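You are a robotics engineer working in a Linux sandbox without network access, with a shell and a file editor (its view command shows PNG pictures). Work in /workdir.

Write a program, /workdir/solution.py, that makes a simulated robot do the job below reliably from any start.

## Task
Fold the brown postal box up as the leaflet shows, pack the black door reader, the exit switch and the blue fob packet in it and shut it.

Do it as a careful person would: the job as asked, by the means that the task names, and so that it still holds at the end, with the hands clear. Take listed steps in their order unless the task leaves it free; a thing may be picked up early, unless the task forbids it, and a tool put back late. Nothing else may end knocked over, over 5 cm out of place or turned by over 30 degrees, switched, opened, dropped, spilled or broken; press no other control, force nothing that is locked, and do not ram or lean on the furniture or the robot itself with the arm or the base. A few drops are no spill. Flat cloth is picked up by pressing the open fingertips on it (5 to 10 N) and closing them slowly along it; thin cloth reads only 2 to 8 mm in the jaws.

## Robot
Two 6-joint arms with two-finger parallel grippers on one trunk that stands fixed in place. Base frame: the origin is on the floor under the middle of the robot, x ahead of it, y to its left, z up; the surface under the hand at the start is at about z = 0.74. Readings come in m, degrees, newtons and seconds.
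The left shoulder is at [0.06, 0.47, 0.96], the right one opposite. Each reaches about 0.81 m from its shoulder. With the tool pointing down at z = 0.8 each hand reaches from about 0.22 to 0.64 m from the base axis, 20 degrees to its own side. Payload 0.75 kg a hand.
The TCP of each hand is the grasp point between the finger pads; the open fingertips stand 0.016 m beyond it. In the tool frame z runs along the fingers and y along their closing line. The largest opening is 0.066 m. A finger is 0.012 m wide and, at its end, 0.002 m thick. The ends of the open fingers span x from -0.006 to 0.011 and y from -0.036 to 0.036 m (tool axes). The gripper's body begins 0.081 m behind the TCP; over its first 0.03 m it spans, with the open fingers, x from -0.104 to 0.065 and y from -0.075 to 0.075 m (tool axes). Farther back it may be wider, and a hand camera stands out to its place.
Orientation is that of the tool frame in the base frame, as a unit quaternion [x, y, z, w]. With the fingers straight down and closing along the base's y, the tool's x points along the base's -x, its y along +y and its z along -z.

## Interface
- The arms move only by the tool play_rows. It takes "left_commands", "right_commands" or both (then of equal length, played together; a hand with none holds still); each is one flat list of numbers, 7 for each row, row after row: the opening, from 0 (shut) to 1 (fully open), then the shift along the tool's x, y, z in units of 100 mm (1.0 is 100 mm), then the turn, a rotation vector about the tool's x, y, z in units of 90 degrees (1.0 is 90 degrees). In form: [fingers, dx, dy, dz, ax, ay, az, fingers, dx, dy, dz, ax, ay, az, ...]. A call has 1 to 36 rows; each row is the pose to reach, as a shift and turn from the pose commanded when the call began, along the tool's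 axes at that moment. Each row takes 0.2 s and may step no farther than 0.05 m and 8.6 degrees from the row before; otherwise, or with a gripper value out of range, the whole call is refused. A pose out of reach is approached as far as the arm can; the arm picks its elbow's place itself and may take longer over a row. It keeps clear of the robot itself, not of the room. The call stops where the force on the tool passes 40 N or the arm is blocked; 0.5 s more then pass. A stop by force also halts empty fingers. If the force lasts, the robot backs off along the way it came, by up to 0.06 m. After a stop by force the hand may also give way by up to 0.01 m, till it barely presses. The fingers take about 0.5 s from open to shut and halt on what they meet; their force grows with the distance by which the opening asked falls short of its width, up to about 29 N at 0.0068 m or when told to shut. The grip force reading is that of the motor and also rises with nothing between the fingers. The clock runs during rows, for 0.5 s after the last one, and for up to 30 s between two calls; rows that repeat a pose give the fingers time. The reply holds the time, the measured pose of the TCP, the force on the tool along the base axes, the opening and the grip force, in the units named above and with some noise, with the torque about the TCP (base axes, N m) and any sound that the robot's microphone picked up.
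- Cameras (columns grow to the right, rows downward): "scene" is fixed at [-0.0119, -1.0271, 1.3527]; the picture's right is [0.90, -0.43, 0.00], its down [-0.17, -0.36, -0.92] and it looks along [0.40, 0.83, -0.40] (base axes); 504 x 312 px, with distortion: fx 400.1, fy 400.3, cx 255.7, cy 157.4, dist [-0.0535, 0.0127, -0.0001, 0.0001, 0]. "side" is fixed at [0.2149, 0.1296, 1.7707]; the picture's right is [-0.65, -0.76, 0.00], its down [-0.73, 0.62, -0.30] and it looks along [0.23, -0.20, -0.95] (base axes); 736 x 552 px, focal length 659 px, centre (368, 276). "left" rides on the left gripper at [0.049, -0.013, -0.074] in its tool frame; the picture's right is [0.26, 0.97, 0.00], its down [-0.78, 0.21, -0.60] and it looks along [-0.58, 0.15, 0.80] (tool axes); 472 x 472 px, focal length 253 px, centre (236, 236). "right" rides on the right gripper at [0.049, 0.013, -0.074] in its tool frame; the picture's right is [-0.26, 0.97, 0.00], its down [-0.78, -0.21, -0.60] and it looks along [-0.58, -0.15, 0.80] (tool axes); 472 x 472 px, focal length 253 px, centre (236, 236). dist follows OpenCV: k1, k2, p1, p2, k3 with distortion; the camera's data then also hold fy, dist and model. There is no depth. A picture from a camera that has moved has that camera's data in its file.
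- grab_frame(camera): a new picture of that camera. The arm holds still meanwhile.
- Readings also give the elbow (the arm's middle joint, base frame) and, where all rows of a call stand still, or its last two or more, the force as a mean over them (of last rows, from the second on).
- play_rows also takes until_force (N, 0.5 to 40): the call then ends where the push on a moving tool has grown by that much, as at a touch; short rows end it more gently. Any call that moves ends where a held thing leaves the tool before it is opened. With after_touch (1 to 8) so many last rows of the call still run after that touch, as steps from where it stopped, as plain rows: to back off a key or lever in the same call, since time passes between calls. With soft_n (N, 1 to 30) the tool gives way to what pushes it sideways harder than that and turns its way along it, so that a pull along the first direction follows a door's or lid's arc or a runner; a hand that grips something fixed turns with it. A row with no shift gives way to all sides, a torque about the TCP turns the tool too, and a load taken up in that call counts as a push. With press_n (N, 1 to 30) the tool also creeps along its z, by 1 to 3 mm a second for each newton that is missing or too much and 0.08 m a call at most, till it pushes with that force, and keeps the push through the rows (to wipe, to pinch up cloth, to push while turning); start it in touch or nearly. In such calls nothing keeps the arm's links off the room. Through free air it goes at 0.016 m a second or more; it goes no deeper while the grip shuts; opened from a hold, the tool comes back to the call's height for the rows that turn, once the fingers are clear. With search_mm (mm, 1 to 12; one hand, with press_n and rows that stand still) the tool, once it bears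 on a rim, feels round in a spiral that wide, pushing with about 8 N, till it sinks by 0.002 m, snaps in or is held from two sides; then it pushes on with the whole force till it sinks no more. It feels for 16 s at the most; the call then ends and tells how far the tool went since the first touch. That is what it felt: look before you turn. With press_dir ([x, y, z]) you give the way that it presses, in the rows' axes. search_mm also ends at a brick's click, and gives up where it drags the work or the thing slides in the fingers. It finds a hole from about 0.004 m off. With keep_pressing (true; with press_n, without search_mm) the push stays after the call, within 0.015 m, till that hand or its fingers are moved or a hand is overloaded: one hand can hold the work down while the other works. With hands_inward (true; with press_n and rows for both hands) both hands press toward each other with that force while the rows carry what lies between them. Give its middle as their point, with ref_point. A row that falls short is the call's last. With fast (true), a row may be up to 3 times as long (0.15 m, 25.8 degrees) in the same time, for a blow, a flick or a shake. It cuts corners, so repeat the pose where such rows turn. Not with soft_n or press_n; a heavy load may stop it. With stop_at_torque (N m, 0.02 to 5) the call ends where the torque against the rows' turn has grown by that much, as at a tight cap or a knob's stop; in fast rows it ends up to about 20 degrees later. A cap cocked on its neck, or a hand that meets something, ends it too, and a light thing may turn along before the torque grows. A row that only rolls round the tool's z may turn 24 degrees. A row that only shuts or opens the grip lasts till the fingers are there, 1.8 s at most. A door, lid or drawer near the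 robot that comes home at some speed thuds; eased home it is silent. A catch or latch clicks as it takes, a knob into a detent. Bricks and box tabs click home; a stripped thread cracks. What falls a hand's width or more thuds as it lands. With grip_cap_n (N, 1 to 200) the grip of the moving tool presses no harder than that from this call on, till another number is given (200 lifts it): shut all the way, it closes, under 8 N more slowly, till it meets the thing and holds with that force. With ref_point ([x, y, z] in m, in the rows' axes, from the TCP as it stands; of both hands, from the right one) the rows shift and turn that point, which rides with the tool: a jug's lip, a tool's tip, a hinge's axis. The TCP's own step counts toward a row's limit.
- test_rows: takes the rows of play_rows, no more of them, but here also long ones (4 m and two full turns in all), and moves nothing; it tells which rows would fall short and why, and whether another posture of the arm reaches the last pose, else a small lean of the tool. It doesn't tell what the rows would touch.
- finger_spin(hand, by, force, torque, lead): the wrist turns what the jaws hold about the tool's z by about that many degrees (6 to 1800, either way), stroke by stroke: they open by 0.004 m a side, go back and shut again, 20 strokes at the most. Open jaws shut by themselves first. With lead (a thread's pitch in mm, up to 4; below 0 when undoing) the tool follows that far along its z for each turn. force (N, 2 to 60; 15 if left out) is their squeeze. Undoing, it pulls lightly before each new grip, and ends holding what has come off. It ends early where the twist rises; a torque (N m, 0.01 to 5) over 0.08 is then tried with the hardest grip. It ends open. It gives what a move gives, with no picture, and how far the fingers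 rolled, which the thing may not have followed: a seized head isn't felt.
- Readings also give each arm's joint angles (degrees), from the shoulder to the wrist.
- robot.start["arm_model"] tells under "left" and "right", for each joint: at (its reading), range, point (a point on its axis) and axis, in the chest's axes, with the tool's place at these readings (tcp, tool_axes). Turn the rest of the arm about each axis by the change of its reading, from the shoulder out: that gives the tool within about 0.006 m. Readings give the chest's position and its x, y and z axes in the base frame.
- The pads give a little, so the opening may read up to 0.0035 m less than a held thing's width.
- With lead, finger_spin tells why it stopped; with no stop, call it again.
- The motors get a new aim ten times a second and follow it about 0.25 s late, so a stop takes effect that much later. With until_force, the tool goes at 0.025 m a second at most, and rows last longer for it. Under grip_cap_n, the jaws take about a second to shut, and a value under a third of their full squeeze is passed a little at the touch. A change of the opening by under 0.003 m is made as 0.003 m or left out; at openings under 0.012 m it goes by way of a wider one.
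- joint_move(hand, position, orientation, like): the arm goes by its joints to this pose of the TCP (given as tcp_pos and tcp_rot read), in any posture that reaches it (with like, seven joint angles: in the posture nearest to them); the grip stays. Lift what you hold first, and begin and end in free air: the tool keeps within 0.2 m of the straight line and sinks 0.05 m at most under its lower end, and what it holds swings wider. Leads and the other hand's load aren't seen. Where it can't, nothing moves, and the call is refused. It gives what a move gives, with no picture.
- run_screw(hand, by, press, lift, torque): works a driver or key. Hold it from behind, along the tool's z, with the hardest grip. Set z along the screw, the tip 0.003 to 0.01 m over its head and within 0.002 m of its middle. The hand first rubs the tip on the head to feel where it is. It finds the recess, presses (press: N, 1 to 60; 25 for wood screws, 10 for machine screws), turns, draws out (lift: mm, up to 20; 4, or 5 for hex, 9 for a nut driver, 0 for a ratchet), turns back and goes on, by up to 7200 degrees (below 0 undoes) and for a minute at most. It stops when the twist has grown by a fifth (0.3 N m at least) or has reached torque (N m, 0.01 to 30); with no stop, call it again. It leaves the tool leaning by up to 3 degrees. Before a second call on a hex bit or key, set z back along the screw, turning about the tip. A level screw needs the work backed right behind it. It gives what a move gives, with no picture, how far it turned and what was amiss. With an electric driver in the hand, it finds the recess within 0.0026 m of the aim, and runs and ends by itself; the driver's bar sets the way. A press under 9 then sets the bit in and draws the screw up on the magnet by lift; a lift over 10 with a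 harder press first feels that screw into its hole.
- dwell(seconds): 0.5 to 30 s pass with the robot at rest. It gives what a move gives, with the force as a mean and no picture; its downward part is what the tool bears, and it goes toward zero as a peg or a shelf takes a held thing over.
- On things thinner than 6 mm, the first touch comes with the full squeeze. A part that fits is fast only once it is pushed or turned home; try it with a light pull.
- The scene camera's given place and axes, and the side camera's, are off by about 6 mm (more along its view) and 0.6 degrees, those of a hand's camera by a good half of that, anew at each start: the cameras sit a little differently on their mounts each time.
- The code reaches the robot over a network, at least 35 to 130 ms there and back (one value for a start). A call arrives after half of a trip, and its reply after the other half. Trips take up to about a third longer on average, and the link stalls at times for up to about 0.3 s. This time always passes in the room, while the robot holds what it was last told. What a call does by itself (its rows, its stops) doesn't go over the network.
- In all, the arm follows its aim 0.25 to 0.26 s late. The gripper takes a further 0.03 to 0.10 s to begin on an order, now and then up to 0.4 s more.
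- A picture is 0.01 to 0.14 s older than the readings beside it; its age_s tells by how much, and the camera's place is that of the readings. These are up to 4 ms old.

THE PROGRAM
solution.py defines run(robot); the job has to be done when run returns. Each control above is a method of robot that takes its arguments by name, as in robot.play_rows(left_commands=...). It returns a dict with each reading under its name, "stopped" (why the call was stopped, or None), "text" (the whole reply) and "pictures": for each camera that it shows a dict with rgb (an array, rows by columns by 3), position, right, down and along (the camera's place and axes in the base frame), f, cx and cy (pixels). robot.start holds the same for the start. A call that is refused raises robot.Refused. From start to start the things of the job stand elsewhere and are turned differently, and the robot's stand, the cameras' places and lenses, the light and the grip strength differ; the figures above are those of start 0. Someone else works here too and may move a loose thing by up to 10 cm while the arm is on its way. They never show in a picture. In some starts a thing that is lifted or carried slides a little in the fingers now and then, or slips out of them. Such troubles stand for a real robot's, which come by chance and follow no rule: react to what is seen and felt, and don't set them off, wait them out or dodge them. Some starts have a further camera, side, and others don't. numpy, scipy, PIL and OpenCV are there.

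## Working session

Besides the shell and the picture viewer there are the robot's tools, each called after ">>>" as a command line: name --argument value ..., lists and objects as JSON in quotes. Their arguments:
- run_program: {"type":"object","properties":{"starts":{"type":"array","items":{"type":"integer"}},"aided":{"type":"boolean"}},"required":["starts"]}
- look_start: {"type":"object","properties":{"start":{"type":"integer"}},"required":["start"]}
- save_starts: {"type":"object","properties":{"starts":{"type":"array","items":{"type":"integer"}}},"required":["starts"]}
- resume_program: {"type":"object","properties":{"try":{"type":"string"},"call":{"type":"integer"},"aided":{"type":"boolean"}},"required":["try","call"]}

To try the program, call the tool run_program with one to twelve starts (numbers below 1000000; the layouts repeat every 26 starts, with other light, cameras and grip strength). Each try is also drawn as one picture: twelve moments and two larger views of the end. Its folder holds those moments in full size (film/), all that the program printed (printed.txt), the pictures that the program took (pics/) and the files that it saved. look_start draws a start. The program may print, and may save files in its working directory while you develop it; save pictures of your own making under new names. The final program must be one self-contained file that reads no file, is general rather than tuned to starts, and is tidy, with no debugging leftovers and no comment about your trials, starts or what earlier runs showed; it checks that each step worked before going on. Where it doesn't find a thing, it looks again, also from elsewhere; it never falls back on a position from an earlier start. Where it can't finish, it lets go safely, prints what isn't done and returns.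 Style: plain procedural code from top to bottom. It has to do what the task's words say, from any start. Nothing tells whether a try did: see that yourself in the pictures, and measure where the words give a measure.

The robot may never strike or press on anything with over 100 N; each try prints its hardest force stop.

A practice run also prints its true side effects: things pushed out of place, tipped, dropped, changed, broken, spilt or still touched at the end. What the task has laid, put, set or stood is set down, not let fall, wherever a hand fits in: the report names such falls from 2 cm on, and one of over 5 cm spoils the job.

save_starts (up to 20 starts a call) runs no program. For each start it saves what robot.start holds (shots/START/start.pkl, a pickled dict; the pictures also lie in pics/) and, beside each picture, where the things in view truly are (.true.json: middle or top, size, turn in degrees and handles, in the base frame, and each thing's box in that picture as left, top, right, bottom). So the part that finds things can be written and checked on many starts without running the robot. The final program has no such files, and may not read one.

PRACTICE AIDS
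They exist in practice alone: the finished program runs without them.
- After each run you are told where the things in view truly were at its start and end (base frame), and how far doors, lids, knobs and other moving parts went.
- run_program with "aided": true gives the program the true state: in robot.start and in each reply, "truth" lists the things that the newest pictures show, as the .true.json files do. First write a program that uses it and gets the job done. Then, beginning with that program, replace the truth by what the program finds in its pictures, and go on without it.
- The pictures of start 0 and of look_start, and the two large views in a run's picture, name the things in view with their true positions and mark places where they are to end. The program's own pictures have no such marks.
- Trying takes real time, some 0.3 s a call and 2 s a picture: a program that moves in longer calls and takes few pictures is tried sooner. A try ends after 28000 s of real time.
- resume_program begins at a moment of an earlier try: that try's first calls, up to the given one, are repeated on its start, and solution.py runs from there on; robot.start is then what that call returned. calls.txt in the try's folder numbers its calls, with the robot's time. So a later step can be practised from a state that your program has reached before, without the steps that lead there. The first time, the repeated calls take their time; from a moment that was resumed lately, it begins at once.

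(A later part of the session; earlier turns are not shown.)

```bash
cd /workdir && cat src/d_see.py src/e_box.py src/f_find.py
```

```text
# ---------------------------------------------------------------- pictures

TABLE_GREEN = np.array([0.79, 1.0, 0.8], np.float32)


def shot_of(picture, hand):
    """A hand camera's picture, white-balanced on the table and NaN on the hands, with what tells where it was taken."""
    arm, rgb = arms[hand], picture['rgb'].astype(np.float32)
    red, green, blue = rgb[::3, ::3].reshape(-1, 3).T
    table = (green > 1.1 * red) & (green > 1.05 * blue) & (green > 70)
    if table.sum() > 1000:
        arm.gain = TABLE_GREEN / np.median([red[table], green[table], blue[table]], 1)
    rgb = cv2.GaussianBlur(rgb * arm.gain, (0, 0), 0.7)
    given = frame(picture['position'], squared_up(np.transpose([picture['right'], picture['down'], picture['along']])))
    shot = SimpleNamespace(rgb=rgb, light=rgb.max(2), hand=hand, f=picture['f'], centre=np.array([picture['cx'], picture['cy']]),
                           q=arm.q.copy(), width=arm.width, on_tool=inv(forward(arm, arm.q)[0]) @ given)
    back = inv(camera_of(shot))
    hands = [(back @ T, body) for name, each in arms.items() for T, body in hand_solids(each, name != hand)]
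    shot.rgb[cv2.dilate(silhouette(shot, hands, 1), np.ones((13, 13))) > 0] = np.nan
    return shot


def look(hand):
    return shot_of(job.robot.grab_frame(camera=hand)['pictures'][hand], hand)


def camera_of(shot):
    arm = arms[shot.hand]
    return forward(arm, shot.q + arm.offsets)[0] @ shot.on_tool @ nudge(arm.mount)


def pixels(shot, points):
    """Pixel places of points given in the camera's axes."""
    return shot.centre + shot.f * points[..., :2] / np.maximum(points[..., 2:], 1e-3)


def sample(image, places):
    """The image's values at these pixel places; NaN outside it."""
    flat = np.clip(places - 0.5, -9, 9999).astype(np.float32).reshape(-1, 2)
    grid = np.vstack([flat, np.zeros((-len(flat) % 512 + 512, 2), np.float32)]).reshape(-1, 512, 2)
    values = cv2.remap(image, grid[..., 0], grid[..., 1], cv2.INTER_LINEAR, borderValue=np.nan)
    return values.ravel()[:len(flat)].reshape(places.shape[:-1])


def warmth(shot):
    """About 0.27 on card, under 0.1 on grey things and 0 on the table."""
    red, blue = shot.rgb[..., 0], shot.rgb[..., 2]
    return (red - blue) / (red + blue + 0.1)


# ---------------------------------------------------------------- fitting solids to pictures

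def solid(corners, edges, spacing=4):
    """A convex solid (mm): its corners, and points along its edges, each with a neighbour on the same edge."""
    corners, pairs = np.array(corners, float), []
    for a, b in corners[np.array(edges)]:
        length = np.linalg.norm(b - a)
        for s in np.linspace(2.5, length - 2.5, int(length / spacing) * (length > 10)):
            pairs.append([a + (b - a) * s / length, a + (b - a) * (s + 1) / length])
    return SimpleNamespace(corners=corners * MM, points=np.array(pairs) * MM)


def slab(outline, thickness):
    n = len(outline)
    edges = [(i + k, (i + 1) % n + k) for i in range(n) for k in (0, n)] + [(i, i + n) for i in range(n)]
    return solid([(x, y, z) for z in (0, thickness) for x, y in outline], edges)


def silhouette(shot, solids, scale):
    """A mask of the (pose in the camera's axes, solid) pairs, at this scale of the picture."""
    mask = np.zeros((np.array(shot.rgb.shape[:2]) * scale).astype(int), np.float32)
    for T, body in solids:
        corners = apply(T, body.corners)
        ahead, behind = corners[corners[:, 2] > 0.02], corners[corners[:, 2] <= 0.02]
        if len(ahead):
            share = (ahead[:, None, 2:] - 0.02) / (ahead[:, None, 2:] - behind[:, 2:])
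            corners = np.vstack([ahead, *(ahead[:, None] + share * (behind - ahead[:, None]))])
            hull = cv2.convexHull(((pixels(shot, corners) * scale - 0.5) * 16).astype(np.int32))
            cv2.fillConvexPoly(mask, hull, 1, shift=4)
    return mask


def edge_pixels(shot, solids):
    return pixels(shot, np.vstack([apply(T, body.points) for T, body in solids]))


def outline_of(shot, solids, reach):
    """Which edge points lie on the silhouette's rim, with their pixel places and outward normals."""
    mask, pairs = silhouette(shot, solids, 2), edge_pixels(shot, solids)
    at, normal = pairs[:, 0], unit((pairs[:, 1] - pairs[:, 0])[:, ::-1] * [1, -1] + 1e-9)
    normal *= np.where(sample(mask, 2 * (at + 1.5 * normal)) < 0.5, 1, -1)[:, None]
    covered = [sample(mask, 2 * (at + d * normal)) for d in (-1.5, 0.9, 2 + reach / 2, 2 + reach)]
    rim = np.flatnonzero((covered[0] > 0.5) & (covered[1] < 0.5) & ~(covered[2] > 0.5) & ~(covered[3] > 0.5))
    return rim, at[rim], normal[rim]


def find_steps(image, at, normal, reach):
    """Along each normal, the offset at which the image falls most, and by how much."""
    steps = np.arange(-reach - 1.5, reach + 1.6, 0.5)
    values = sample(image, at[:, None] + steps[None, :, None] * normal[:, None])
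    fall, steps = np.nan_to_num(values[:, :-4] - values[:, 4:]), steps[2:-2]
    best = 1 + np.argmax((fall * (1 - 0.3 * np.abs(steps) / reach))[:, 1:-1], 1)
    a, b, c = (fall[np.arange(len(best)), best + k] for k in (-1, 0, 1))
    offset = steps[best] + 0.5 * np.clip(0.5 * (a - c) / np.minimum(a - 2 * b + c, -1e-9), -1, 1)
    return offset, np.where((a > 0) & (c > 0), b, 0)


def fit_edges(views, values, spread, reaches, least):
    """Moves the solids' rims onto the steps in the pictures. A view is (shot, image, solids for the values).
    Gives the values, their information matrix and the number of edge points that fit."""
    first, spread = values, np.array(spread, float)
    for reach in reaches:
        rates, offsets, scale = [], [], 0.5 + reach / 8
        for shot, image, solids_at in views:
            rim, at, normal = outline_of(shot, solids_at(values), reach)
            offset, strength = find_steps(image, at, normal, reach)
            moved = [edge_pixels(shot, solids_at(values + step))[rim, 0] for step in np.diag(spread) / 100]
            rates.append(100 * ((moved - at) * normal).sum(2).T[strength > least] / scale)
            offsets.append(offset[strength > least] / scale)
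        J, offset, step = np.vstack(rates), np.concatenate(offsets), np.zeros(len(values))
        for share in (4, 2, 1.5, 1, 1, 1):
            weight = 1 / (1 + ((offset - J @ step) / share) ** 2) ** 2
            information = (J.T * weight) @ J
            step = np.linalg.solve(information + np.eye(len(values)), (J.T * weight) @ offset + (first - values) / spread)
        values = values + step * spread
    return values, information / np.outer(spread, spread), int((weight > 0.3).sum())


def fit_area(views, values, scans):
    """Moves the solids so that they cover the most of the pictures' likeness, one value at a time.
    A scan is (which value, the changes to try, the cost of a unit of change)."""
    small = [cv2.resize(np.nan_to_num(image), None, fx=0.5, fy=0.5, interpolation=cv2.INTER_AREA) for _, image, _ in views]
    for index, changes, cost in scans:
        trials = values + np.outer(changes, np.eye(len(values))[index])
        scores = [sum((silhouette(shot, solids_at(trial), 0.5) * image).sum()
                      for (shot, _, solids_at), image in zip(views, small)) for trial in trials]
        values = trials[np.argmax(scores - cost * np.abs(changes))]
    return values


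def place_scans(*steps):
    """Scans for x, y and turn, from coarse to fine steps (mm)."""
    return [(i, np.arange(-3, 4) * step * MM * (5 if i == 2 else 1), 1) for step in steps for i in range(3)]


# ---------------------------------------------------------------- the box (mm on the flat blank)
# The box's frame lies under the middle of its base, with the front wall toward +y and the lid toward -y.

X, Y, Z = np.eye(3)


def both_halves(half):
    return half + [(-x, y) for x, y in half[::-1]]


PANELS = {  # panel: parent, middle of its crease, direction in which it reaches out, outline
    'base': (None, (0, 0), Z, both_halves([(91.5, 81.5), (91.5, -81.5)])),
    'front wall': ('base', (0, 81.5), Y, both_halves([(92.5, 129), (92.5, 81.5)])),
    'wall top': ('front wall', (0, 129), Y, both_halves([(88.5, 136), (88.5, 129)])),
    'inner wall': ('wall top', (0, 136), Y, both_halves([(35, 186), (65, 186), (67, 183), (86, 183), (88.5, 136)])),
    'back wall': ('base', (0, -81.5), -Y, both_halves([(91, -81.5), (91, -130)])),
    'lid': ('back wall', (0, -130), -Y, both_halves([(87, -130), (87, -283)])),
    'lid flap': ('lid', (0, -283), -Y, both_halves([(82, -283), (71, -322)]))}
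for side, s in (('far', 1), ('near', -1)):
    for name, parent, middle, out, outline in (
            ('side', 'base', (91.5, 0), s * X, [(91.5, 78.5), (139.5, 78.5), (139.5, -78.5), (91.5, -78.5)]),
            ('front ear', side + ' side', (116.5, 78.5), Y, [(94.4, 78.5), (94.4, 138.5), (127, 138.5), (138, 118), (138, 78.5)]),
            ('back ear', side + ' side', (116.5, -78.5), -Y, [(94.4, -78.5), (94.4, -133.5), (127, -133.5), (138, -113), (138, -78.5)]),
            ('wing', 'lid', (87, -208), s * X, [(87, -135), (98, -139), (110, -150), (120, -165), (127.5, -180), (127.5, -260.5), (87, -275)])):
        PANELS[f'{side} {name}'] = (parent, (s * middle[0], middle[1]), out, [(s * x, y) for x, y in outline])
SLABS = {panel: slab(outline, 3) for panel, (_, _, _, outline) in PANELS.items()}


def folded(angles):
    """For each panel, what takes its points from the flat blank to where these fold angles (degrees) put them."""
    poses = {None: np.eye(4)}
    for panel, (parent, middle, out, _) in PANELS.items():
        poses[panel] = poses[parent] @ hinge(np.array([*middle, 1.5]) * MM, cross(out, Z), np.radians(angles.get(panel, 0)))
    return poses


def box_solids(T, angles):
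    poses = folded(angles)
    return [(T @ poses[panel], body) for panel, body in SLABS.items()]


def standing(x, y, yaw, z=TABLE):
    return frame([x, y, z], turn([0, 0, yaw]))


def place_of(T):
    return np.array([T[0, 3], T[1, 3], np.arctan2(T[1, 0], T[0, 0])])


# ---------------------------------------------------------------- finding the hands, the box and the goods

def finger(mirror, length):
    tips = np.array([[8.1, 0.8, 18.4], [-1.9, 0.45, 17.4]])
    ridges = np.array([[0.21, 0.42, -1], [-0.35, 0.09, -1], [0.21, 0.09, -1], [-0.35, 0.42, -1]])
    corners = np.vstack([tips, np.vstack([tips, tips]) + length * ridges])
    return solid(corners * [1, mirror, 1], [(0, 1), (0, 2), (1, 3)], 1.5)


TIPS, FINGERS = ({mirror: finger(mirror, length) for mirror in (1, -1)} for length in (25, 75))
PALM = slab(both_halves([(100, 75), (100, -75)]), -220)


def hand_solids(arm, whole):
    fingers = [(arm.pose @ frame([0, mirror * arm.width / 2, 0]), body) for mirror, body in FINGERS.items()]
    return fingers + [(arm.pose @ frame([-0.015, 0, -0.05]), PALM)] * whole


def sight_fingers(shot):
    """Where the camera sits on the tool, by the open fingertips in its picture."""
    def solids_at(mount):
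        return [(inv(shot.on_tool @ nudge(mount)) @ frame([0, mirror * shot.width / 2, 0]), body) for mirror, body in TIPS.items()]

    view = shot, -np.minimum(shot.light, 1.1), solids_at
    return fit_edges([view], arms[shot.hand].mount, [0.004] * 3 + [0.007] * 3, (20, 12, 6, 3, 2), 0.15)


def sight_blank(shot, reaches):
    """Where the camera stands in the flat blank's frame."""
    camera = inv(job.box) @ camera_of(shot)
    view = shot, shot.rgb[..., 0] - shot.rgb[..., 2], lambda twist: box_solids(inv(camera @ nudge(twist)), {})
    twist, information, count = fit_edges([view], np.zeros(6), np.repeat([0.001, 0.004], 3) * reaches[0], reaches, 0.1)
    return camera @ nudge(twist), information, count


def root_of(information, noise):
    """Square root of an information matrix after this much more noise."""
    blurred = np.linalg.solve(np.eye(6) + information @ np.diag(np.repeat(noise, 3) ** 2), information)
    values, vectors = np.linalg.eigh((blurred + blurred.T) / 2)
    return (vectors * np.sqrt(np.maximum(values, 0))).T


def fit_arms(sights, mounts):
    """Fits the joints' zero errors, the hand cameras' mounts and the blank's place to all sights of it."""
    spread = np.tile([0.02, 0.015, 0.015, 0.04, 0.04, 0.05] + [0.003] * 3 + [0.005] * 3, 2)

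    def errors(values):
        job.box = standing(*values[24:])
        for arm, part in zip(arms.values(), values[:24].reshape(2, 12)):
            arm.offsets, arm.mount = part[:6], part[6:]
        parts = [root @ twist_of(inv(job.box @ camera) @ camera_of(shot)) for shot, camera, root in sights]
        parts += [root @ (arms[hand].mount - mount) for hand, mount, root in mounts]
        return np.concatenate([values[:24] / spread, *parts])

    values = np.concatenate([np.r_[arm.offsets, arm.mount] for arm in arms.values()] + [place_of(job.box)])
    for _ in range(3):
        error = errors(values)
        J = np.transpose([(errors(values + step) - error) / 1e-6 for step in 1e-6 * np.eye(27)])
        weight = np.r_[np.ones(24), 1 / (1 + (error[24:] / max(3, 3 * np.median(np.abs(error[24:])))) ** 2)]
        values = values - np.linalg.solve((J.T * weight) @ J + np.eye(27), (J.T * weight) @ error)
    error = errors(values)
    take_readings(job.reply)
    for arm in arms.values():
        arm.aim = forward(arm, arm.aim_q + arm.offsets)[0]
    return np.sqrt(np.mean(error[24:] ** 2))


def card_likeness(shot):
    likeness = np.clip((warmth(shot) - 0.18) / 0.05, -1, 1)
    return cv2.dilate(np.nan_to_num(likeness, nan=-1), np.ones((3, 3))) + 0 * likeness


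def fit_box(shots, expected, steps):
    """Fits the box's place and fold angles to pictures; panels with an expected angle are sought at any angle.
    Gives the place, the angles and whether they agree with the pictures."""
    angles = {**job.angles, **expected}
    panels = [panel for panel in PANELS if panel in expected or abs(angles.get(panel, 0)) > 4]

    def views(image_of):
        return [(shot, image_of(shot), lambda values, back=inv(camera_of(shot)): box_solids(
            back @ standing(*values[:3]), {**angles, **dict(zip(panels, values[3:]))})) for shot in shots]

    values = np.r_[place_of(job.box), [angles[panel] for panel in panels]]
    swings = [(3 + panels.index(panel), np.arange(-70 if 'ear' in panel else 0, 161, 5) - angle, 1) for panel, angle in expected.items()]
    values[:3] = fit_area(views(card_likeness), values, swings + place_scans(*steps))[:3]
    values = fit_area(views(card_likeness), values, swings + place_scans(2))
    spread = [0.003, 0.003, 0.02] + [3 if panel in expected else 0.4 for panel in panels]
    values = fit_edges(views(warmth), values, spread, (6, 4, 3, 2), 0.05)[0]
    falls = []
    for shot, image, solids_at in views(warmth):
        _, at, normal = outline_of(shot, solids_at(values), 4)
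        falls += list(sample(image, at - 4 * normal) - sample(image, at + 4 * normal))
    seen, right = np.isfinite(falls).sum(), (np.array(falls) > 0.08).sum()
    job.quality = right, right / max(seen, 1)
    return standing(*values[:3]), {**angles, **dict(zip(panels, values[3:]))}, right > max(40, 0.72 * seen)


GOODS = {'door reader': (90, 44, 18), 'exit switch': (70, 44, 18), 'fob packet': (70, 45, 17)}
GRID = 2 * MM


def from_above(shot, image, middle, reach):
    """The image laid on the level plane through a point, this far round it, and the places of its cells."""
    steps = np.arange(-reach, reach, GRID)
    cells = middle + np.stack(np.broadcast_arrays(steps[:, None], steps, 0), -1)
    return sample(image, pixels(shot, apply(inv(camera_of(shot)), cells))), cells


def ramp(values, zero, one):
    return np.clip((values - zero) / (one - zero), 0, 1)


def closed(image, size):
    """The image with its lows filled in where they are at most this many cells wide."""
    return cv2.morphologyEx(np.nan_to_num(image), cv2.MORPH_CLOSE, np.ones((size + 1, size + 1))) + 0 * image


def marks_of(name, red, green, blue):
    """What tells one of the goods: (feature, weight, where on it in mm, the feature's value where unseen)."""
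    length, width, _ = GOODS[name]
    tint = (red - green) / (red + green + 0.1)
    grey = ramp(np.abs(tint - 0.01), 0.075, 0.05)

    def out(u, v):
        return np.maximum(np.abs(u) - length / 2, np.abs(v) - width / 2)

    if name == 'exit switch':
        ink = ramp(green / (closed(green, 4) + 0.01), 0.96, 0.8)
        return [(ramp(tint, -0.04, -0.18), 0.7, lambda u, v: ramp(np.hypot(u - 13, v), 13, 10), 0.3),
                (1 - grey, -0.7, lambda u, v: ramp(np.hypot(u - 13, v), 13, 16) * ramp(out(u, v), -1, -4), 0.3),
                (ink * grey, 0.5, lambda u, v: ramp(np.abs(u + 18), 13, 10) * ramp(np.abs(v), 6, 2), 0),
                (ink, -0.8, lambda u, v: ramp(np.abs(v), 6, 9) * ramp(out(u, v), -3, -6) * (u < 0), 0)]
    colour = grey * ramp(green, 0.85, 0.45) if name == 'door reader' else ramp((blue - red) / (blue + red + 0.1), 0.1, 0.25)
    colour = closed(colour, 6)
    return [(colour, 1, lambda u, v: ramp(out(u, v), 1, -2) * ramp(out(u, v), -12, -8), 0.3),
            (colour, -1, lambda u, v: ramp(out(u, v), 0, 6) * ramp(out(u, v), 12, 10), 0.3)]


def find_good(shot, name, near, within):
    """The pose of one of the goods if it lies at the height of a point and this near to it, else None."""
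    face = near + Z * GOODS[name][2] * MM * (1 if name == 'exit switch' else 0.75)
    planes = [from_above(shot, shot.rgb[..., k].copy(), face, within + 0.06) for k in range(3)]
    marks, cells = marks_of(name, *(plane for plane, _ in planes)), planes[0][1]
    yaws, scores = np.radians(np.arange(0, 360 if name == 'exit switch' else 180, 6)), []
    for yaw in yaws:
        u, v = np.tensordot(turn([0, 0, -yaw])[:2, :2], np.mgrid[-33:34, -33:34] * GRID / MM, 1)
        scores.append(sum(weight * cv2.filter2D(np.nan_to_num(feature, nan=unseen), -1, where(u, v) / where(u, v).sum())
                          for feature, weight, where, unseen in marks))
    scores = np.array(scores) * (np.abs(cells - face).max(2) < within)
    best = np.unravel_index(scores.argmax(), scores.shape)
    job.quality = scores[best], 0
    if scores[best] < 0.5:
        return None
    weights = np.maximum(scores - scores[best] + 0.04, 0) * (np.linalg.norm(cells - cells[best[1:]], axis=2) < 0.02)
    x, y, _ = np.tensordot(weights.sum(0), cells) / weights.sum()
    return standing(x, y, np.angle(weights.sum((1, 2)) @ np.exp(2j * yaws)) / 2, near[2])
```

```bash
cd /workdir && cat src/g_moves.py
```

```text
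# ---------------------------------------------------------------- moves round the box (mm, in the box's frame)

CORNER = np.array([8.5, 0, 16.6])
WIDE = JAWS / MM


def heading(degrees, lean=0):
    """The tool's axes when its tips lean toward this heading, with the closing line level."""
    return rot('z', degrees) @ rot('y', -lean) @ DOWN


def placed(point, R, finger=0, width=WIDE):
    """The tool pose that puts one fingertip (1 or -1; 0 for the middle between them) at a point."""
    return job.box @ frame((point - R @ (CORNER + [0, finger * width / 2, 0])) * MM, R)


def raised(T, height):
    return frame([0, 0, height * MM]) @ T


def backed(T, distance):
    return T @ frame([0, 0, -distance * MM])


def pose_of(panel, angles):
    return folded({**job.angles, **angles})[panel]


def on_panel(panel, point, angles):
    return apply(pose_of(panel, angles), np.array(point, float) * MM) / MM


def fingertip(hand, finger):
    arm = arms[hand]
    return apply(inv(job.box) @ arm.pose, (CORNER + [0, finger * arm.width / MM / 2, 0]) * MM) / MM


def wrench(T, *loads):
    """The force and torque at the TCP that make up these (point, force) pairs."""
    total = np.zeros(6)
    for point, force in loads:
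        force = job.box[:3, :3] @ force
        total += np.r_[force, cross(apply(job.box, point * MM) - T[:3, 3], force)]
    return total


def within_reach(arm, T):
    wrist = apply(T, [0, 0, -0.2]) - arm.points[1]
    return frame(unit(wrist) * min(0, 0.578 - np.linalg.norm(wrist))) @ T


def travel(hand, T, grip=None):
    """Lifts the hand above the box, carries it over with the wrist unwound and lowers it to T."""
    arm = arms[hand]
    top = max(apply(pose, body.corners)[:, 2].max() for pose, body in box_solids(job.box, job.angles))
    level = max(top, TABLE + 0.03) + 0.05
    first, last = (within_reach(arm, raised(pose, max(0, level - pose[2, 3]) / MM)) for pose in (arm.aim, T))
    if arm.astray:
        move(**{hand: way(first)})
        reset_command(hand)
    start = end = solve(arm, first, arm.aim_q + arm.offsets)[0]
    for share in np.linspace(0.1, 1, 10):
        end = solve(arm, blend(first, last, share), end)[0]
    if np.cos(end[3]) < -0.3:
        end = end * [1, 1, 1, 1, -1, 1] + [0, 0, 0, np.pi, 0, np.pi]
    end = (end + np.pi) % (2 * np.pi) - np.pi
    path = [frame(blend(first, last, share)[:3, 3], forward(arm, start + share * (end - start))[0][:3, :3])
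            for share in np.linspace(0, 1, 2 + int(np.abs(end - start).max()))]
    move(**{hand: [way(first)] + [way(pose, grip) for pose in path[1:]] + [way(T)]}, step=0.04)


def release(hand, height=40):
    """Takes the push off and lifts the hand."""
    arm = arms[hand]
    move(**{hand: [way(push=[0, 0, 0]), way(raised(arm.aim, 6)), way(raised(arm.aim, height))]}, step=0.012)


def park(hand):
    travel(hand, frame([0.33, 0.36 if hand == 'left' else -0.33, 0.97], DOWN), JAWS)


def wait(seconds):
    take_readings(job.robot.dwell(seconds=seconds))


def look_from(hand, T):
    """A picture from this pose of the hand, or from as near to it as the arm reaches."""
    travel(hand, within_reach(arms[hand], T), JAWS)
    move(**{hand: way()})
    return look(hand)


def survey(hand, expected=None, steps=(4,)):
    """Looks at the box from its front (left hand) or from behind its lid, and from farther off if need be."""
    expected, shots = expected or {}, []
    middle = 0.35 * sum(PANELS[panel][1][0] for panel in expected) / max(1, len(expected))
    y, R = (115, heading(-90, 5)) if hand == 'left' else (-275, heading(90, 5))
    for x, out, z in ((middle, 1, 185), (-40, 1.15, 240), (40, 1.15, 240)):
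        shots = shots[-1:] + [look_from(hand, placed(np.array([x, y * out, z + (job.angles['back wall'] > 25) * 40]), R))]
        place, angles, agrees = fit_box(shots, expected, steps)
        if agrees:
            job.box, job.angles = place, angles
            return
        steps = (30, 15, 8, 4)
    raise Trouble('the box is not to be seen')


def bear_down(hand, push_for, load, force):
    """Presses down until the wrist reads this force; gives the load that had to be asked for."""
    for _ in range(3):
        short = force - arms[hand].force[2]
        if abs(short) < 4:
            break
        load = np.clip(load + 0.7 * short, 2, 32)
        move(**{hand: way(push=push_for(load))})
    return load


def pin(hand, x, y, R, force=20, z=3):
    """Holds the card down with the shut fingers."""
    T = placed(np.array([x, y, z]), R)
    travel(hand, raised(T, 10), 0)
    settle(hand, within=3 * MM, tries=2)
    move(**{hand: [way(T), way(push=-10 * Z)]}, step=0.005)
    bear_down(hand, lambda load: -load * Z, 10, force)


def slide_blank(goal):
    """Slides the blank with a fingertip of each hand on it."""
    spots = {'left': (np.array([-20, 20, 3]), heading(-50, 15)), 'right': (np.array([-20, -230, 3]), heading(40, 15))}
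    for hand, spot in spots.items():
        travel(hand, raised(placed(*spot), 10), 0)
    move(**{hand: [way(placed(*spot)), way(push=-4 * Z)] for hand, spot in spots.items()}, step=0.005)
    along = unit(goal[:3, 3] - job.box[:3, 3])
    job.box = frame(along * 5 * MM) @ goal
    move(**{hand: [way(push=5 * along - 4 * Z), way(placed(*spot))] for hand, spot in spots.items()}, step=0.008, rest=2)
    move(**{hand: [way(push=[0, 0, 0]), way(raised(arms[hand].aim, 15))] for hand in HANDS}, step=0.01)
    job.box = goal
    park('right')


def slide_tray(goal):
    """Slides the box by its front wall."""
    grasp = inv(job.box) @ placed(np.array([-5.5, 78, 22]), DOWN)
    travel('left', raised(job.box @ grasp, 40), 0.03)
    move(left=[way(job.box @ grasp), way(grip=0)], rest=3, step=0.015)
    move(left=way(goal @ grasp), step=0.012)
    settle('left', within=2 * MM, tries=2)
    job.box = goal
    move(left=[way(grip=0.025), way(), way(raised(goal @ grasp, 60))], step=0.02)


def bring_to(x, y, within):
    """Slides the box to where the hands reach it best, if it is not there, and gets them out of the way."""
    for attempt in range(4):
        off = place_of(job.box) - [x, y, 0]
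        if np.linalg.norm(off * [1, 1, 0.15]) < (within + 3 * attempt) * MM:
            break
        (slide_tray if job.angles['inner wall'] > 75 else slide_blank)(standing(x, y, 0))
        survey('left', steps=(8, 4))
    else:
        raise Trouble('the box does not slide')
    if attempt:
        park('left')


def spanning(inner, outer, R, finger):
    """The tool pose nearest to the axes R with one fingertip at outer and the other at inner."""
    axis = cross(R[:, 1], finger * unit(outer - inner))
    return placed((inner + outer) / 2, turn(axis) @ R)


def prise(hand, panel, edge, R, top=34):
    """Bends a flat flap up: one finger holds the card down while the other grips the flap's edge and lifts it.
    Tells whether the edge was still between the fingers at the top."""
    arm, (_, middle, out, _) = arms[hand], PANELS[panel]
    finger, length = np.sign(R[:, 1] @ out), np.subtract(edge, middle) @ out[:2] + 3 * (panel == 'inner wall')
    outer = np.array([*edge, -0.5]) + out * 4.5
    inner = outer - out * WIDE + 3.5 * Z
    T, load = spanning(inner, outer, R, finger), 14
    travel(hand, raised(T, 9), JAWS)
    settle(hand)
    move(**{hand: [way(T), way(push=wrench(T, (inner, -load * Z), (outer, -2 * Z)))]}, step=0.004)
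    load = bear_down(hand, lambda load: wrench(T, (inner, -load * Z), (outer, -2 * Z)), load, 24)
    rp('press', hand, panel)
    move(**{hand: way(grip=0)}, rest=5, options=dict(grip_cap_n=10))
    rp('squeeze', hand, panel)
    first, inner, span = arm.pose, fingertip(hand, -finger), arm.width / MM
    arm.aim, arm.aim_q, arm.turned_at = first, arm.q.copy(), arm.q.copy()

    def stage(degrees):
        angle = np.radians(degrees)
        run, rise = span - length * (1 - np.cos(angle)), length * np.sin(angle) - 3
        tilt, width = np.arctan2(rise, run) + 3 / span, np.hypot(run, rise)
        swing = hinge(inner * MM, cross(out, Z), tilt)
        T = job.box @ swing @ frame(out * (width - span) / 2 * MM) @ inv(job.box) @ first
        lift = min(2.5, 12 * angle) * Z - (2 + 14 * tilt) * out
        return way(T, push=wrench(T, (inner, -load * Z), (inner + out * run + Z * rise, lift)))

    for angles in ([0], [3, 6], [9, 12, 15], np.arange(18, top + 1, 3)):
        if job.reply['stopped'] or arm.width < 0.04:
            break
        load = np.clip(load + 0.6 * (30 - arm.force[2]), 8, 32)
        move(**{hand: [stage(angle) for angle in angles]}, step=0.006)
        rp('lifted %.0f' % load, hand, panel)
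    else:
        wait(3)
    lifted = arm.width > 0.04 and fingertip(hand, finger)[2] > 0.35 * length
    move(**{hand: way(push=arm.push / 4)})
    move(**{hand: way(grip=JAWS)}, rest=1, options=dict(grip_cap_n=200))
    release(hand)
    return lifted


def sweep(hand, panel, edge, R, top, end=None, tilt=20):
    """Folds a bent flap over with the pad of one finger and holds it there till the crease has set."""
    arm, (_, middle, out, _) = arms[hand], PANELS[panel]
    finger, length, shove = np.sign(R[:, 1] @ out), np.subtract(edge, middle) @ out[:2], 7 - tilt / 8

    def stage(angle):
        axes = pose_of(panel, {panel: angle})[:3, :3]
        under = turn(cross(Z, out) * np.radians(np.interp(angle, [30, 80], [tilt, 0])))
        depth = np.interp(angle, [5, 30], [9, max(9, length / 5)])
        tip = on_panel(end or panel, [*edge, 0], {panel: angle}) - depth * (under @ Z if angle < 90 else axes @ out)
        tip[2] = max(tip[2], 2.5)
        push = axes @ (Z * np.interp(angle, [15, 90], [100, 200]) / length - out * np.interp(angle, [30, 70], [shove, 0]))
        return placed(tip, under @ R, finger), job.box[:3, :3] @ push

    start = job.angles[panel]
    T, outward = stage(start)[0], job.box[:3, :3] @ out
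    travel(hand, raised(frame(outward * 11 * MM) @ T, 3), JAWS)
    settle(hand, within=2 * MM)
    path = [way(T), way(push=-outward * (shove if start < 45 else 2)), way()]
    path += [way(T, push=push) for T, push in map(stage, np.linspace(start, top, 2 + int((top - start) / 7))[1:])]
    move(**{hand: path}, step=0.006)
    rp('swept', hand, panel)
    for _ in range(4):
        if top > 135:
            reached = 180 - np.degrees(np.arcsin(min(1, (fingertip(hand, finger)[2] - 1.5) / (length - 11))))
            move(**{hand: way(push=arm.push[:3] - np.clip(0.45 * (top - reached), -5, 5) * (0.3 * outward + Z))})
            rp('firm %d' % reached, hand, panel)
        wait(1.5)
    rp('held', hand, panel)
    back = [stage(angle)[0] for angle in np.linspace(top, 0.6 * (top - 22), 6)]
    clear = frame(outward * 10 * MM) @ back[-1]
    move(**{hand: [way(T, push=[0, 0, 0]) for T in back] + [way(clear), way(raised(clear, 40))]}, step=0.012)


def fold_ear(ear, top=161):
    """Takes an ear between the fingers and turns it in about its crease, far enough for the crease to set."""
    side, (x, y), out, _ = PANELS[ear]
    down, along = -np.sign(x) * X, np.sign(x * y) * Y
    on_ear = frame((np.array([x, y, 1.5]) - 13 * down + 38 * out - 2 * along) * MM,
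                   np.transpose([along, cross(down, along), down]))

    def stage(angle, tilt=91):
        return job.box @ pose_of(ear, {side: tilt, ear: angle}) @ on_ear

    first = frame(stage(job.angles[ear], job.angles[side])[:3, 3], stage(job.angles[ear], 93)[:3, :3])
    travel('left', first @ frame([0, 0, -0.03]), 0.03)
    settle('left', within=3 * MM, tries=1)
    move(left=[way(first), way(grip=4.5 * MM), way()], step=0.008)
    rp('forked', 'left', ear, side)
    move(left=[way(stage(angle)) for angle in np.linspace(job.angles[ear], top, 13)])
    wait(6)
    rp('held', 'left', ear, side)
    back = [stage(angle) for angle in np.linspace(top, 0.62 * (top - 15), 6)]
    move(left=[way(T) for T in back] + [way(grip=0.022), way(), way(back[-1] @ frame([0, 0, -0.04]))], step=0.012)


def roll_over():
    """Curls the inner wall down over the ears, pinches it to the front wall and drags its tabs into their slots.
    Tells whether they clicked."""
    arm = arms['left']

    def stage(y, z, outer, tilt, push=(0, 0), shut=False):
        R, width = rot('x', -tilt) @ DOWN, min(WIDE, (outer - y) / np.cos(np.radians(tilt)))
        return way(placed(np.array([0, y, z]), R, -1, width) @ frame([0.006, 0, 0]), 0 if shut else width * MM,
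                   job.box[:3, :3] @ np.r_[0, push])

    def behind(front):
        return stage(*on_panel('inner wall', [0, 155, 0], {'front wall': front})[1:], 200, 30, [-2, 0])

    def go(path, **options):
        move(left=path, step=0.005, options=options)
        rp('roll', 'left', 'front wall', 'wall top', 'inner wall', 'far side', 'near side', 'far front ear')

    front = job.angles['front wall']
    if job.angles['wall top'] < 25:
        start = behind(front - 16)
        upright = [behind(angle) for angle in np.linspace(front, 88, 5)] + [stage(66, 63, 105, 30, [-5, -5])]
    else:
        start, upright = stage(78, 68, 200, 30), [stage(52, 68, 112, 30, [-2, 0]), stage(48, 62, 86, 30, [-4, 0])]
    travel('left', start.T, JAWS)
    settle('left', within=2 * MM, tries=2)
    go(upright + [stage(60, 51, 84, 30, [-2, -8]), stage(60, 44, 83.5, 30, [-2, -7])])
    go([stage(52, 35, 83.5, 20, [-2, -3]), stage(47, 23, 83.5, 8, [-2, -2])])
    for _ in range(3):
        go([stage(52, 15, 85, -2), stage(56, 9.5, 86, -4), stage(62, 9, 86, -4), stage(68, 9, 86, -4)] + [way(grip=0)] * 3)
        go([stage(74, 9, 83 - 0.7 * min(0, tilt), tilt, shut=True) for tilt in (-3, -2, -1, 0, 1, 2, 1, 0)])
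        if arm.width < 0.0098:
            break
    go([way()] * 3, grip_cap_n=13)
    clicked = False
    for load in (16, 20, 24, 28, 32):
        if clicked or job.reply['stopped'] or arm.width > 0.012:
            break
        go([way(push=-load * Z), way()])
        clicked = 'click' in job.reply['text']
    if clicked:
        go([way(push=[0, 0, 0]), way(grip=0.02), way()], grip_cap_n=200)
    else:
        go([stage(60, 11, 84, 0), stage(47, 23, 84, 8), stage(42, 45, 100, 20), stage(50, 70, 115, 20)], grip_cap_n=200)
    release('left', 70)
    return clicked


def lift_lid(top=52):
    """Lifts the lid by its near wing till the back crease has set, so that a finger fits under it."""
    def stage(angle):
        angles = {'back wall': 0.85 * angle, 'lid': 0.15 * angle, 'near wing': job.angles['near wing'] + 5}
        return placed(on_panel('near wing', [-107, -203, 1.5], angles) - [0, 5.5, 6], heading(90))

    travel('right', raised(stage(0), 35), 0.026)
    settle('right', within=2 * MM, tries=2)
    move(right=way(stage(0)), step=0.012)
    move(right=way(grip=0), rest=4, options=dict(grip_cap_n=10))
    move(right=[way(stage(angle)) for angle in np.linspace(4, top, 13)], step=0.012)
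    rp('lid up', 'right', 'back wall', 'lid', 'near wing', 'lid flap')
    wait(5)
    move(right=[way(stage(angle)) for angle in np.linspace(top, 22, 6)], step=0.015)
    move(right=[way(grip=0.024), way(), way(raised(stage(22), 45))], options=dict(grip_cap_n=200), step=0.015)


def behind_lid(back, lid, width, x=0, inset=20):
    """The hand's pose with one finger on the lid's outer face, this far from its front edge."""
    along = rot('x', min(-back - lid, -45 if width else -68))[:, 1]
    tip = on_panel('lid', [x, -284, 0 if width else -2], {'back wall': back, 'lid': lid}) + inset * along
    return placed(tip, rot('x', 45) @ DOWN, -1, width)


def get_behind_lid(width, x=0):
    T = frame(job.box[:3, :3] @ [0, -0.01, -0.006]) @ behind_lid(job.angles['back wall'], job.angles['lid'], width, x)
    travel('right', T @ frame([0, 0, -0.035]), width * MM)
    move(right=way(T), step=0.012)


def swing_back_up():
    get_behind_lid(WIDE)
    path = [(back, 0) for back in np.linspace(job.angles['back wall'], 88, 12)] + [(90, 6), (90, 12)]
    move(right=[way(behind_lid(*angles, WIDE)) for angles in path], step=0.012)
    rp('upright', 'right', 'back wall', 'lid', 'near wing', 'far wing', 'lid flap')
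    wait(6)
    move(right=[way(behind_lid(back, 0, WIDE)) for back in np.linspace(90, 48, 6)], step=0.02)
    move(right=way(arms['right'].aim @ frame([0, 0, -0.06])))


def swing_lid_shut():
    """The right hand swings the lid over; the left takes it on, tucks the flap in and presses the lid home."""
    def tuck(y, z, tilt=11, push=(0, 0)):
        return way(placed(np.array([-30, y, z]), rot('x', -tilt) @ DOWN, 1), JAWS, job.box[:3, :3] @ np.r_[0, push])

    pin('left', -55, 79.5, rot('x', -40) @ DOWN, 13, 51)
    get_behind_lid(0, 35)
    path = [behind_lid(back, 0, 0, 35) for back in np.linspace(job.angles['back wall'], 90, 8)]
    path += [behind_lid(90, lid, 0, 35, 20 + lid) for lid in np.linspace(6, 57, 9)]
    move(right=[way(T) for T in path], step=0.012)
    rp('over', 'right', 'back wall', 'lid', 'near wing', 'far wing', 'lid flap')
    release('left', 8)
    move(left=[way(placed(np.array([-50, 125, 80]), rot('x', -35) @ DOWN, 1, 0)),
               way(placed(np.array([-40, 125, 160]), rot('x', -20) @ DOWN, 1, 0)), tuck(110, 160), tuck(85, 160)])
    move(left=[tuck(88, 130), tuck(98, 88, push=(0, -2))], step=0.008)
    stop = placed(np.array([20, -86, 38]), rot('x', 45) @ DOWN, 0, 0)
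    move(right=[way(T @ frame([0, 0, -back])) for T, back in ((arms['right'].aim, 0.02), (stop, 0.05), (stop, 0.008))])
    settle('right', within=2 * MM, tries=2)
    move(right=way(stop), step=0.004)
    for y, z, push in ((84, 78, (-2, -2)), (72, 70, (-3, -2)), (70, 63, (-3, -2)), (71, 57, (-3, -2))):
        move(left=tuck(y, z, push=push), right=way(push=job.box[:3, :3] @ Y * -0.6 * push[0]), step=0.004)
        rp('tuck', 'left', 'back wall', 'lid', 'near wing', 'far wing', 'lid flap')
    move(left=tuck(88, 57, push=(0, -1)), right=way(push=[0, 0, 0]), step=0.004)
    move(left=[tuck(92, 60, 0, (0, -2)), tuck(92, 53, 0, (0, -2))], step=0.004)
    for load in range(4, 17, 2):
        if fingertip('left', -1)[2] < 51:
            break
        move(left=way(push=-load * Z))
    wait(8)
    rp('pressed', 'left', 'back wall', 'lid', 'near wing', 'far wing', 'lid flap')
    move(right=way(stop @ frame([0, 0, -0.06])))
    release('left', 60)
```

```bash
cd /workdir && cat src/h_steps.py src/i_run.py; cat go.sh all.py build.sh
```

```text
# ---------------------------------------------------------------- the steps; each tells whether it has worked

VIEWS = {  # fingertips' place over the blank, heading and lean
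    'left': [(0, 115, 185, -90, 5), (-50, 130, 90, 0, 5), (90, 90, 65, -90, 10), (-80, 90, 65, -130, 5), (-50, -60, 75, -30, 20)],
    'right': [(0, -275, 185, 90, 5), (-40, -280, 95, 0, 8), (80, -270, 75, 90, 15), (-85, -275, 70, 110, 5), (-40, -110, 75, 65, 40)]}
FOLDING, LID_FOLDING, PACKING = (0.394, 0.205), (0.388, 0.17), (0.375, 0.055)
SIDES = {'far side': 139.5, 'near side': -139.5}
EARS = ('far front ear', 'near front ear', 'near back ear', 'far back ear')


def find_blank():
    """Finds the blank roughly, from high above the table."""
    for y in (0.18, 0.33, 0.08):
        shot = look_from('left', frame([0.36, y, 1.05], heading(-10, -4)))
        card, cells = from_above(shot, card_likeness(shot), np.array([0.42, 0.08, TABLE]), 0.36)
        if (card > 0).sum() > 2500:
            job.box = standing(*np.median(cells[card > 0], 0)[:2] + [0, 0.06], 0)
            job.box, _, agrees = fit_box([shot], {}, (30, 15, 8, 4))
            if agrees:
                return
    raise Trouble('the blank is not to be seen')


def calibrate(count):
    """Fits the arms to the blank as seen from so many poses of each hand. Tells whether enough of the sights agree."""
    sights, mounts = [], []
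    for hand in HANDS:
        for i, (*point, yaw, lean) in enumerate(VIEWS[hand][:count]):
            shot = look_from(hand, placed(np.array(point), heading(yaw, lean)))
            mount, information, seen = sight_fingers(shot)
            if seen > 70:
                mounts.append((hand, mount, root_of(information, [0.4 * MM, 0.005])))
            if i == 0:
                job.box = fit_box([shot], {}, (15, 8, 4))[0]
            camera, information, fitted = sight_blank(shot, (20, 10, 5, 3, 3))
            sights.append((shot, camera, root_of(information, [0.6 * MM, 0.002])))
            error = fit_arms(sights, mounts)
            rp_cal(hand, seen, fitted, error)
            if fitted < 40 or error > 1.5:
                sights.pop()
                fit_arms(sights, mounts)
        park(hand)
    return all(sum(shot.hand == hand for shot, _, _ in sights) > 0.7 * count for hand in HANDS)


def lay_out():
    """Finds the blank, slides it to where both hands reach it and calibrates the arms on it."""
    park('right')
    find_blank()
    if not calibrate(2):
        return False
    bring_to(*FOLDING, 7)
    return calibrate(5)


def bend(hand, panel, edge, R, place, top=34):
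    """Prises a flap up until it stands clear of the table; the box is slid back to its place between tries."""
    for attempt in range(4):
        if job.angles[panel] < 8:
            bring_to(*place, 6 if attempt else 22)
            job.angles[panel] = top / 2 - 2 if prise(hand, panel, edge, R, top) else 0
            survey(hand, steps=(8, 4))
    if job.angles[panel] < 8:
        raise Trouble(f'the {panel} does not come up')


def raise_sides():
    for side, x in reversed(SIDES.items()):
        bend('left', side, (x, 0), heading(-90, 5), FOLDING)
    pin('right', 3, -73, heading(85, 46))
    for side, x in SIDES.items():
        if job.angles[side] < 87:
            sweep('left', side, (x, 35), heading(-90, 18), 157, tilt=20 if x > 0 else 0)
            front, back = (side.replace('side', end) for end in ('front ear', 'back ear'))
            job.angles[back] = -35
            survey('left', {side: 92, front: -35})
            job.angles[back] = job.angles[front]
    release('right')
    return min(job.angles[side] for side in SIDES) >= 87


def turn_ears_in():
    pin('right', -20, -265, heading(60, 30), 14)
    for ear in EARS:
        if job.angles[ear] < 60:
            fold_ear(ear)
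            survey('left', {ear: 88, PANELS[ear][0]: 87})
    release('right')
    return min(job.angles[ear] for ear in EARS) >= 60


def hold_base():
    if not np.any(arms['right'].push):
        pin('right', 5, -58, heading(75, 44))


def raise_front_wall():
    bend('left', 'inner wall', (0, 183), heading(0), FOLDING, 45)
    hold_base()
    sweep('left', 'front wall', (0, 183), heading(0), 88, 'inner wall')
    survey('left', {'front wall': 46})
    return job.angles['front wall'] >= 35


def roll_front_wall():
    if job.angles['front wall'] < 80:
        hold_base()
        clicked = roll_over()
        release('right')
        park('right')
        job.angles.update({panel: 90 for panel in (*SIDES, *EARS)})
        job.angles.update({'wall top': 80, 'inner wall': 100} if clicked else {'wall top': 45, 'inner wall': 60})
        survey('left', {'front wall': 90 if clicked else 52}, (4,) if clicked else (8, 4))
    if job.angles['front wall'] < 80:
        job.angles.update({'wall top': 45, 'inner wall': 60})
        return False
    job.angles.update({'front wall': 90, 'wall top': 90, 'inner wall': 90})
    pin('left', 0, 79, heading(-90, -10), 12, 53)
    move(left=way(push=-18 * Z), rest=2)
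    rp('seat', 'left', 'front wall', 'wall top', 'inner wall')
    release('left')
    return True


def raise_lid_flaps():
    bring_to(*LID_FOLDING, 8)
    bend('right', 'far wing', (127.5, -243), heading(90, 9), LID_FOLDING)
    bend('right', 'near wing', (-127.5, -225), heading(90, 5), LID_FOLDING)
    bend('right', 'lid flap', (0, -322), heading(0, 5), LID_FOLDING)
    mark('bent')
    pin('left', 15, -158, heading(-70, 30) @ rot('z', -60), 22)
    flaps = (('far wing', (127.5, -238), heading(90, 34), 148, 20, 86),
             ('near wing', (-127.5, -248), heading(107, 22), 156, 15, 88),
             ('lid flap', (30, -322), rot('x', 15) @ DOWN, 122, 10, 55))
    for panel, edge, R, top, tilt, least in flaps:
        if job.angles[panel] < least:
            sweep('right', panel, edge, R, top, tilt=tilt)
            survey('right', {panel: 0.68 * (top - 15)})
    release('left')
    return all(job.angles[panel] >= least for panel, *_, least in flaps)


def raise_back_wall():
    pin('left', 0, 20, heading(-90, 28), 15)
    if job.angles['back wall'] < 10:
        lift_lid()
        survey('right', {'back wall': 15})
    if job.angles['back wall'] >= 10:
        swing_back_up()
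        job.angles['back wall'] = 42
    park('right')
    release('left')
    survey('left', {'back wall': job.angles['back wall']})
    return job.angles['back wall'] > 30


SLOTS = {'door reader': (0, -45, 0, 15), 'exit switch': (31, 20, 90, 23), 'fob packet': (-31, 20, 90, 23)}
BOARD = TABLE + 8 * MM


def seek(name):
    """Looks over the table beside the box, and then over the box, for one of the goods."""
    for x, y, lean in ((0.41, -0.4, 3), (0.41, -0.28, 3), (0.41, -0.52, 3), (0.41, -0.16, 3), (0.33, -0.06, 15), (0.5, -0.2, 20)):
        shot = look_from('right', frame([x, y, 1.0], heading(90, lean)))
        found = find_good(shot, name, np.array([0.43, y + 0.004 * lean, BOARD]), 0.25)
        if found is not None:
            return found
    raise Trouble(f'the {name} is not to be seen')


def grasp_on(good, lean):
    """The tool's pose for taking a good that lies at this pose, leaning away from the right arm."""
    R = heading(0 if good[:2, 0] @ [1, 1] > 0 else 180, lean)
    return good @ frame(np.array([0, 0, 3.5 * MM]) - R @ (CORNER - [6, 0, 0]) * MM + Z * 6 * MM * np.sin(np.radians(lean)), R)


def apart(A, B):
    """How far two poses of a good differ, in mm at its middle or its ends."""
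    x, y, yaw = place_of(inv(A) @ B)
    return max(np.hypot(x, y) / MM, 45 * abs(np.sin(yaw)))


def make_room(grasp):
    """Slides the box off if its lid would be in the way of the hand."""
    body = apply(grasp, [(x, y, -0.081) for x in (-0.104, 0.065) for y in (-0.07, 0.07)])
    body += np.outer(np.maximum(0, TABLE + 0.14 - body[:, 2]), grasp[:3, 2] / grasp[2, 2])
    x, y, _ = place_of(job.box)
    clear = body[:, 1].max() + 0.25
    if grasp[1, 3] < y - 0.09 and y < clear and body[:, 0].min() < x + 0.11 and body[:, 0].max() > x - 0.11:
        park('right')
        bring_to(PACKING[0], clear + 0.01, 8)


def home_in(name, lean):
    """Brings the open hand to just above one of the goods, by looks from ever nearer. Gives its pose, or None."""
    found, change = seek(name), 100
    for _ in range(8):
        grasp, close = grasp_on(found, lean), change < 20
        if close:
            move(right=way(backed(grasp, 35)), step=0.02)
            settle('right', within=2 * MM, tries=2)
            shot = look('right')
        else:
            make_room(grasp)
            shot = look_from('right', backed(grasp, 110))
        before, found = found, find_good(shot, name, found[:3, 3], 0.13)
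        change = 100 if found is None else apart(before, found)
        if close and change < 5:
            return found
        if close and change >= 20:
            move(right=way(backed(grasp, 110)))
        if found is None:
            break
    return None


def holding(name):
    return abs(arms['right'].width / MM - GOODS[name][1]) < 5 and job.reply['right_grasp_force'] > 4


def pick(name, lean):
    """Takes one of the goods up. Gives its pose in the tool's frame, or None."""
    arm, found = arms['right'], home_in(name, lean)
    if found is None:
        return None
    grasp = grasp_on(found, lean)
    move(right=[way(backed(grasp, 24), 0.057), way(), way(raised(grasp, 3))], step=0.006)
    rp('lowered', 'right')
    if arm.pose[2, 3] - arm.aim[2, 3] < 5 * MM:
        for depth in np.arange(4.5, 15, 2.5):
            move(right=way(raised(grasp, -depth)), step=0.004)
            if arm.force[2] > 7:
                break
        rp('touched', 'right')
        sunk = min(0, max(arm.pose[2, 3] - grasp[2, 3] + 3.5 * MM, TABLE - BOARD))
        move(right=way(raised(grasp, sunk / MM)), step=0.004)
        settle('right', within=3 * MM, tries=2)
        move(right=way(grip=0), rest=5, options=dict(grip_cap_n=12))
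        rp('gripped', 'right')
        held = inv(arm.pose) @ raised(found, sunk / MM)
        if holding(name):
            job.carrying = True
            move(right=[way(raised(arm.aim, 8)), way(backed(raised(grasp, 8), 110))], step=0.015)
            return held
    open_hand(0.057)
    return None


def open_hand(width):
    """Lets go with the right hand and draws it back."""
    job.carrying = False
    move(right=[way(grip=width), way(push=[0, 0, 0]), way()], options=dict(grip_cap_n=200))
    move(right=[way(backed(arms['right'].aim, 25)), way(raised(backed(arms['right'].aim, 25), 40))], step=0.012)


def pack(name):
    x, y, yaw, lean = SLOTS[name]
    if job.box[1, 3] > 0.15:
        bring_to(*PACKING, 8)
    park('left')
    arm, held = arms['right'], pick(name, lean)
    if held is None:
        return False
    if abs(job.box[1, 3] - PACKING[1]) > 0.012:
        travel('right', frame([0.36, -0.36, 0.96], arm.aim[:3, :3]))
        bring_to(*PACKING, 8)
    goal = job.box @ frame(np.array([x, y, 3]) * MM, rot('z', yaw))
    T = grasp_on(goal, lean)
    if holding(name):
        travel('right', raised(T, 65))
    if holding(name):
        settle('right', within=2 * MM, tries=2)
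        seen = find_good(look('right'), name, (arm.pose @ held)[:3, 3], 0.04)
        rp('carried', 'right')
        if seen is not None:
            slid = inv(goal) @ T @ inv(arm.pose) @ seen
            T = frame(goal[:3, 0] * -slid[0, 3]) @ T
        move(right=[way(raised(T, 10)), way()], step=0.012)
    if not holding(name):
        open_hand(JAWS)
        return False
    job.carrying = False
    move(right=[way(raised(T, -2)), way(push=-3 * Z), way()], step=0.003)
    rp('set down', 'right')
    open_hand(0.054)
    found = find_good(look_from('right', backed(T, 110)), name, goal[:3, 3], 0.06)
    rp_packed(name, found)
    return found is not None and apart(found, goal) < 10


def shut_box():
    park('right')
    survey('left')
    swing_lid_shut()
    job.angles.update({'back wall': 88, 'lid': 92, 'lid flap': 88})
    park('right')
    survey('left', {'lid': 92}, (8, 4))
    shut = job.angles['lid'] > 85
    if not shut:
        job.angles.update({'back wall': 50, 'lid': 48})
        survey('left', {'lid flap': 70, 'lid': 48}, (8, 4))
    park('left')
    return shut


STEPS = [('lay the blank out', lay_out), ('raise the sides', raise_sides), ('turn the ears in', turn_ears_in),
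         ('raise the front wall', raise_front_wall), ('roll the front wall over', roll_front_wall),
         ("raise the lid's wings and flap", raise_lid_flaps), ('raise the back wall', raise_back_wall),
         *((f'pack the {name}', lambda name=name: pack(name)) for name in SLOTS), ('shut the box', shut_box)]


def begin(robot):
    job.robot, job.box = robot, np.eye(4)
    job.angles = {panel: 0 for panel in PANELS if panel != 'base'}
    set_up_arms(robot.start)


def set_down():
    """Puts what the right hand carries down on the table, clear of the box."""
    arm = arms['right']
    travel('right', frame([0.42, -0.27, TABLE + 0.06], arm.pose[:3, :3]))
    while arm.force[2] < 7 and arm.aim[2, 3] > TABLE + 0.008:
        move(right=way(raised(arm.aim, -2.5)))
    open_hand(JAWS)


def let_go():
    """Frees both hands and parks them."""
    for arm in arms.values():
        sent = arm.sent
        aim_at_reading(arm)
        arm.sent, arm.grip = sent, min(arm.grip, arm.width / JAWS)
    if job.carrying:
        set_down()
    for hand, arm in arms.items():
        move(**{hand: [way(grip=min(JAWS, arm.width + 0.012)), way()]}, options=dict(grip_cap_n=200))
        release(hand)
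        park(hand)


def attempt(step):
    try:
        return step()
    except (Trouble, job.robot.Refused) as trouble:
        print(trouble)
        let_go()
        return False


def run(robot):
    begin(robot)
    for done, (_, step) in enumerate(STEPS):
        if not any(attempt(step) for _ in range(4)):
            attempt(let_go)
            print('Not done:', ', '.join(name for name, _ in STEPS[done:]))
            return
    print('The box is folded, packed and shut.')
#!/bin/bash
# go.sh exp.py [run mark]
./build.sh $1 $2 $3; date
def main(robot):
    MUTE.update(['press','squeeze','lifted','forked','swept','firm'])
    steps_from(0)
#!/bin/bash
# build.sh exp.py [run_dir mark]
cd /workdir
cat src/[a-z]_*.py > solution.py
if [ -n "$2" ]; then python3 - "$2" "$3" >> solution.py <<'PY'
import pickle,sys,base64
L=pickle.load(open(sys.argv[1]+'/log.pkl','rb'))
m=[r for n,k,r in L if n=='note' and k=='mark' and r['name']==sys.argv[2]][-1]
print('STATE =',repr(base64.b64encode(m['state']).decode())); print('N0 =',m['n']); print('resume call',m['n'],file=sys.stderr)
PY
fi
cat src/dev.py $1 >> solution.py
python3 -m py_compile solution.py
```

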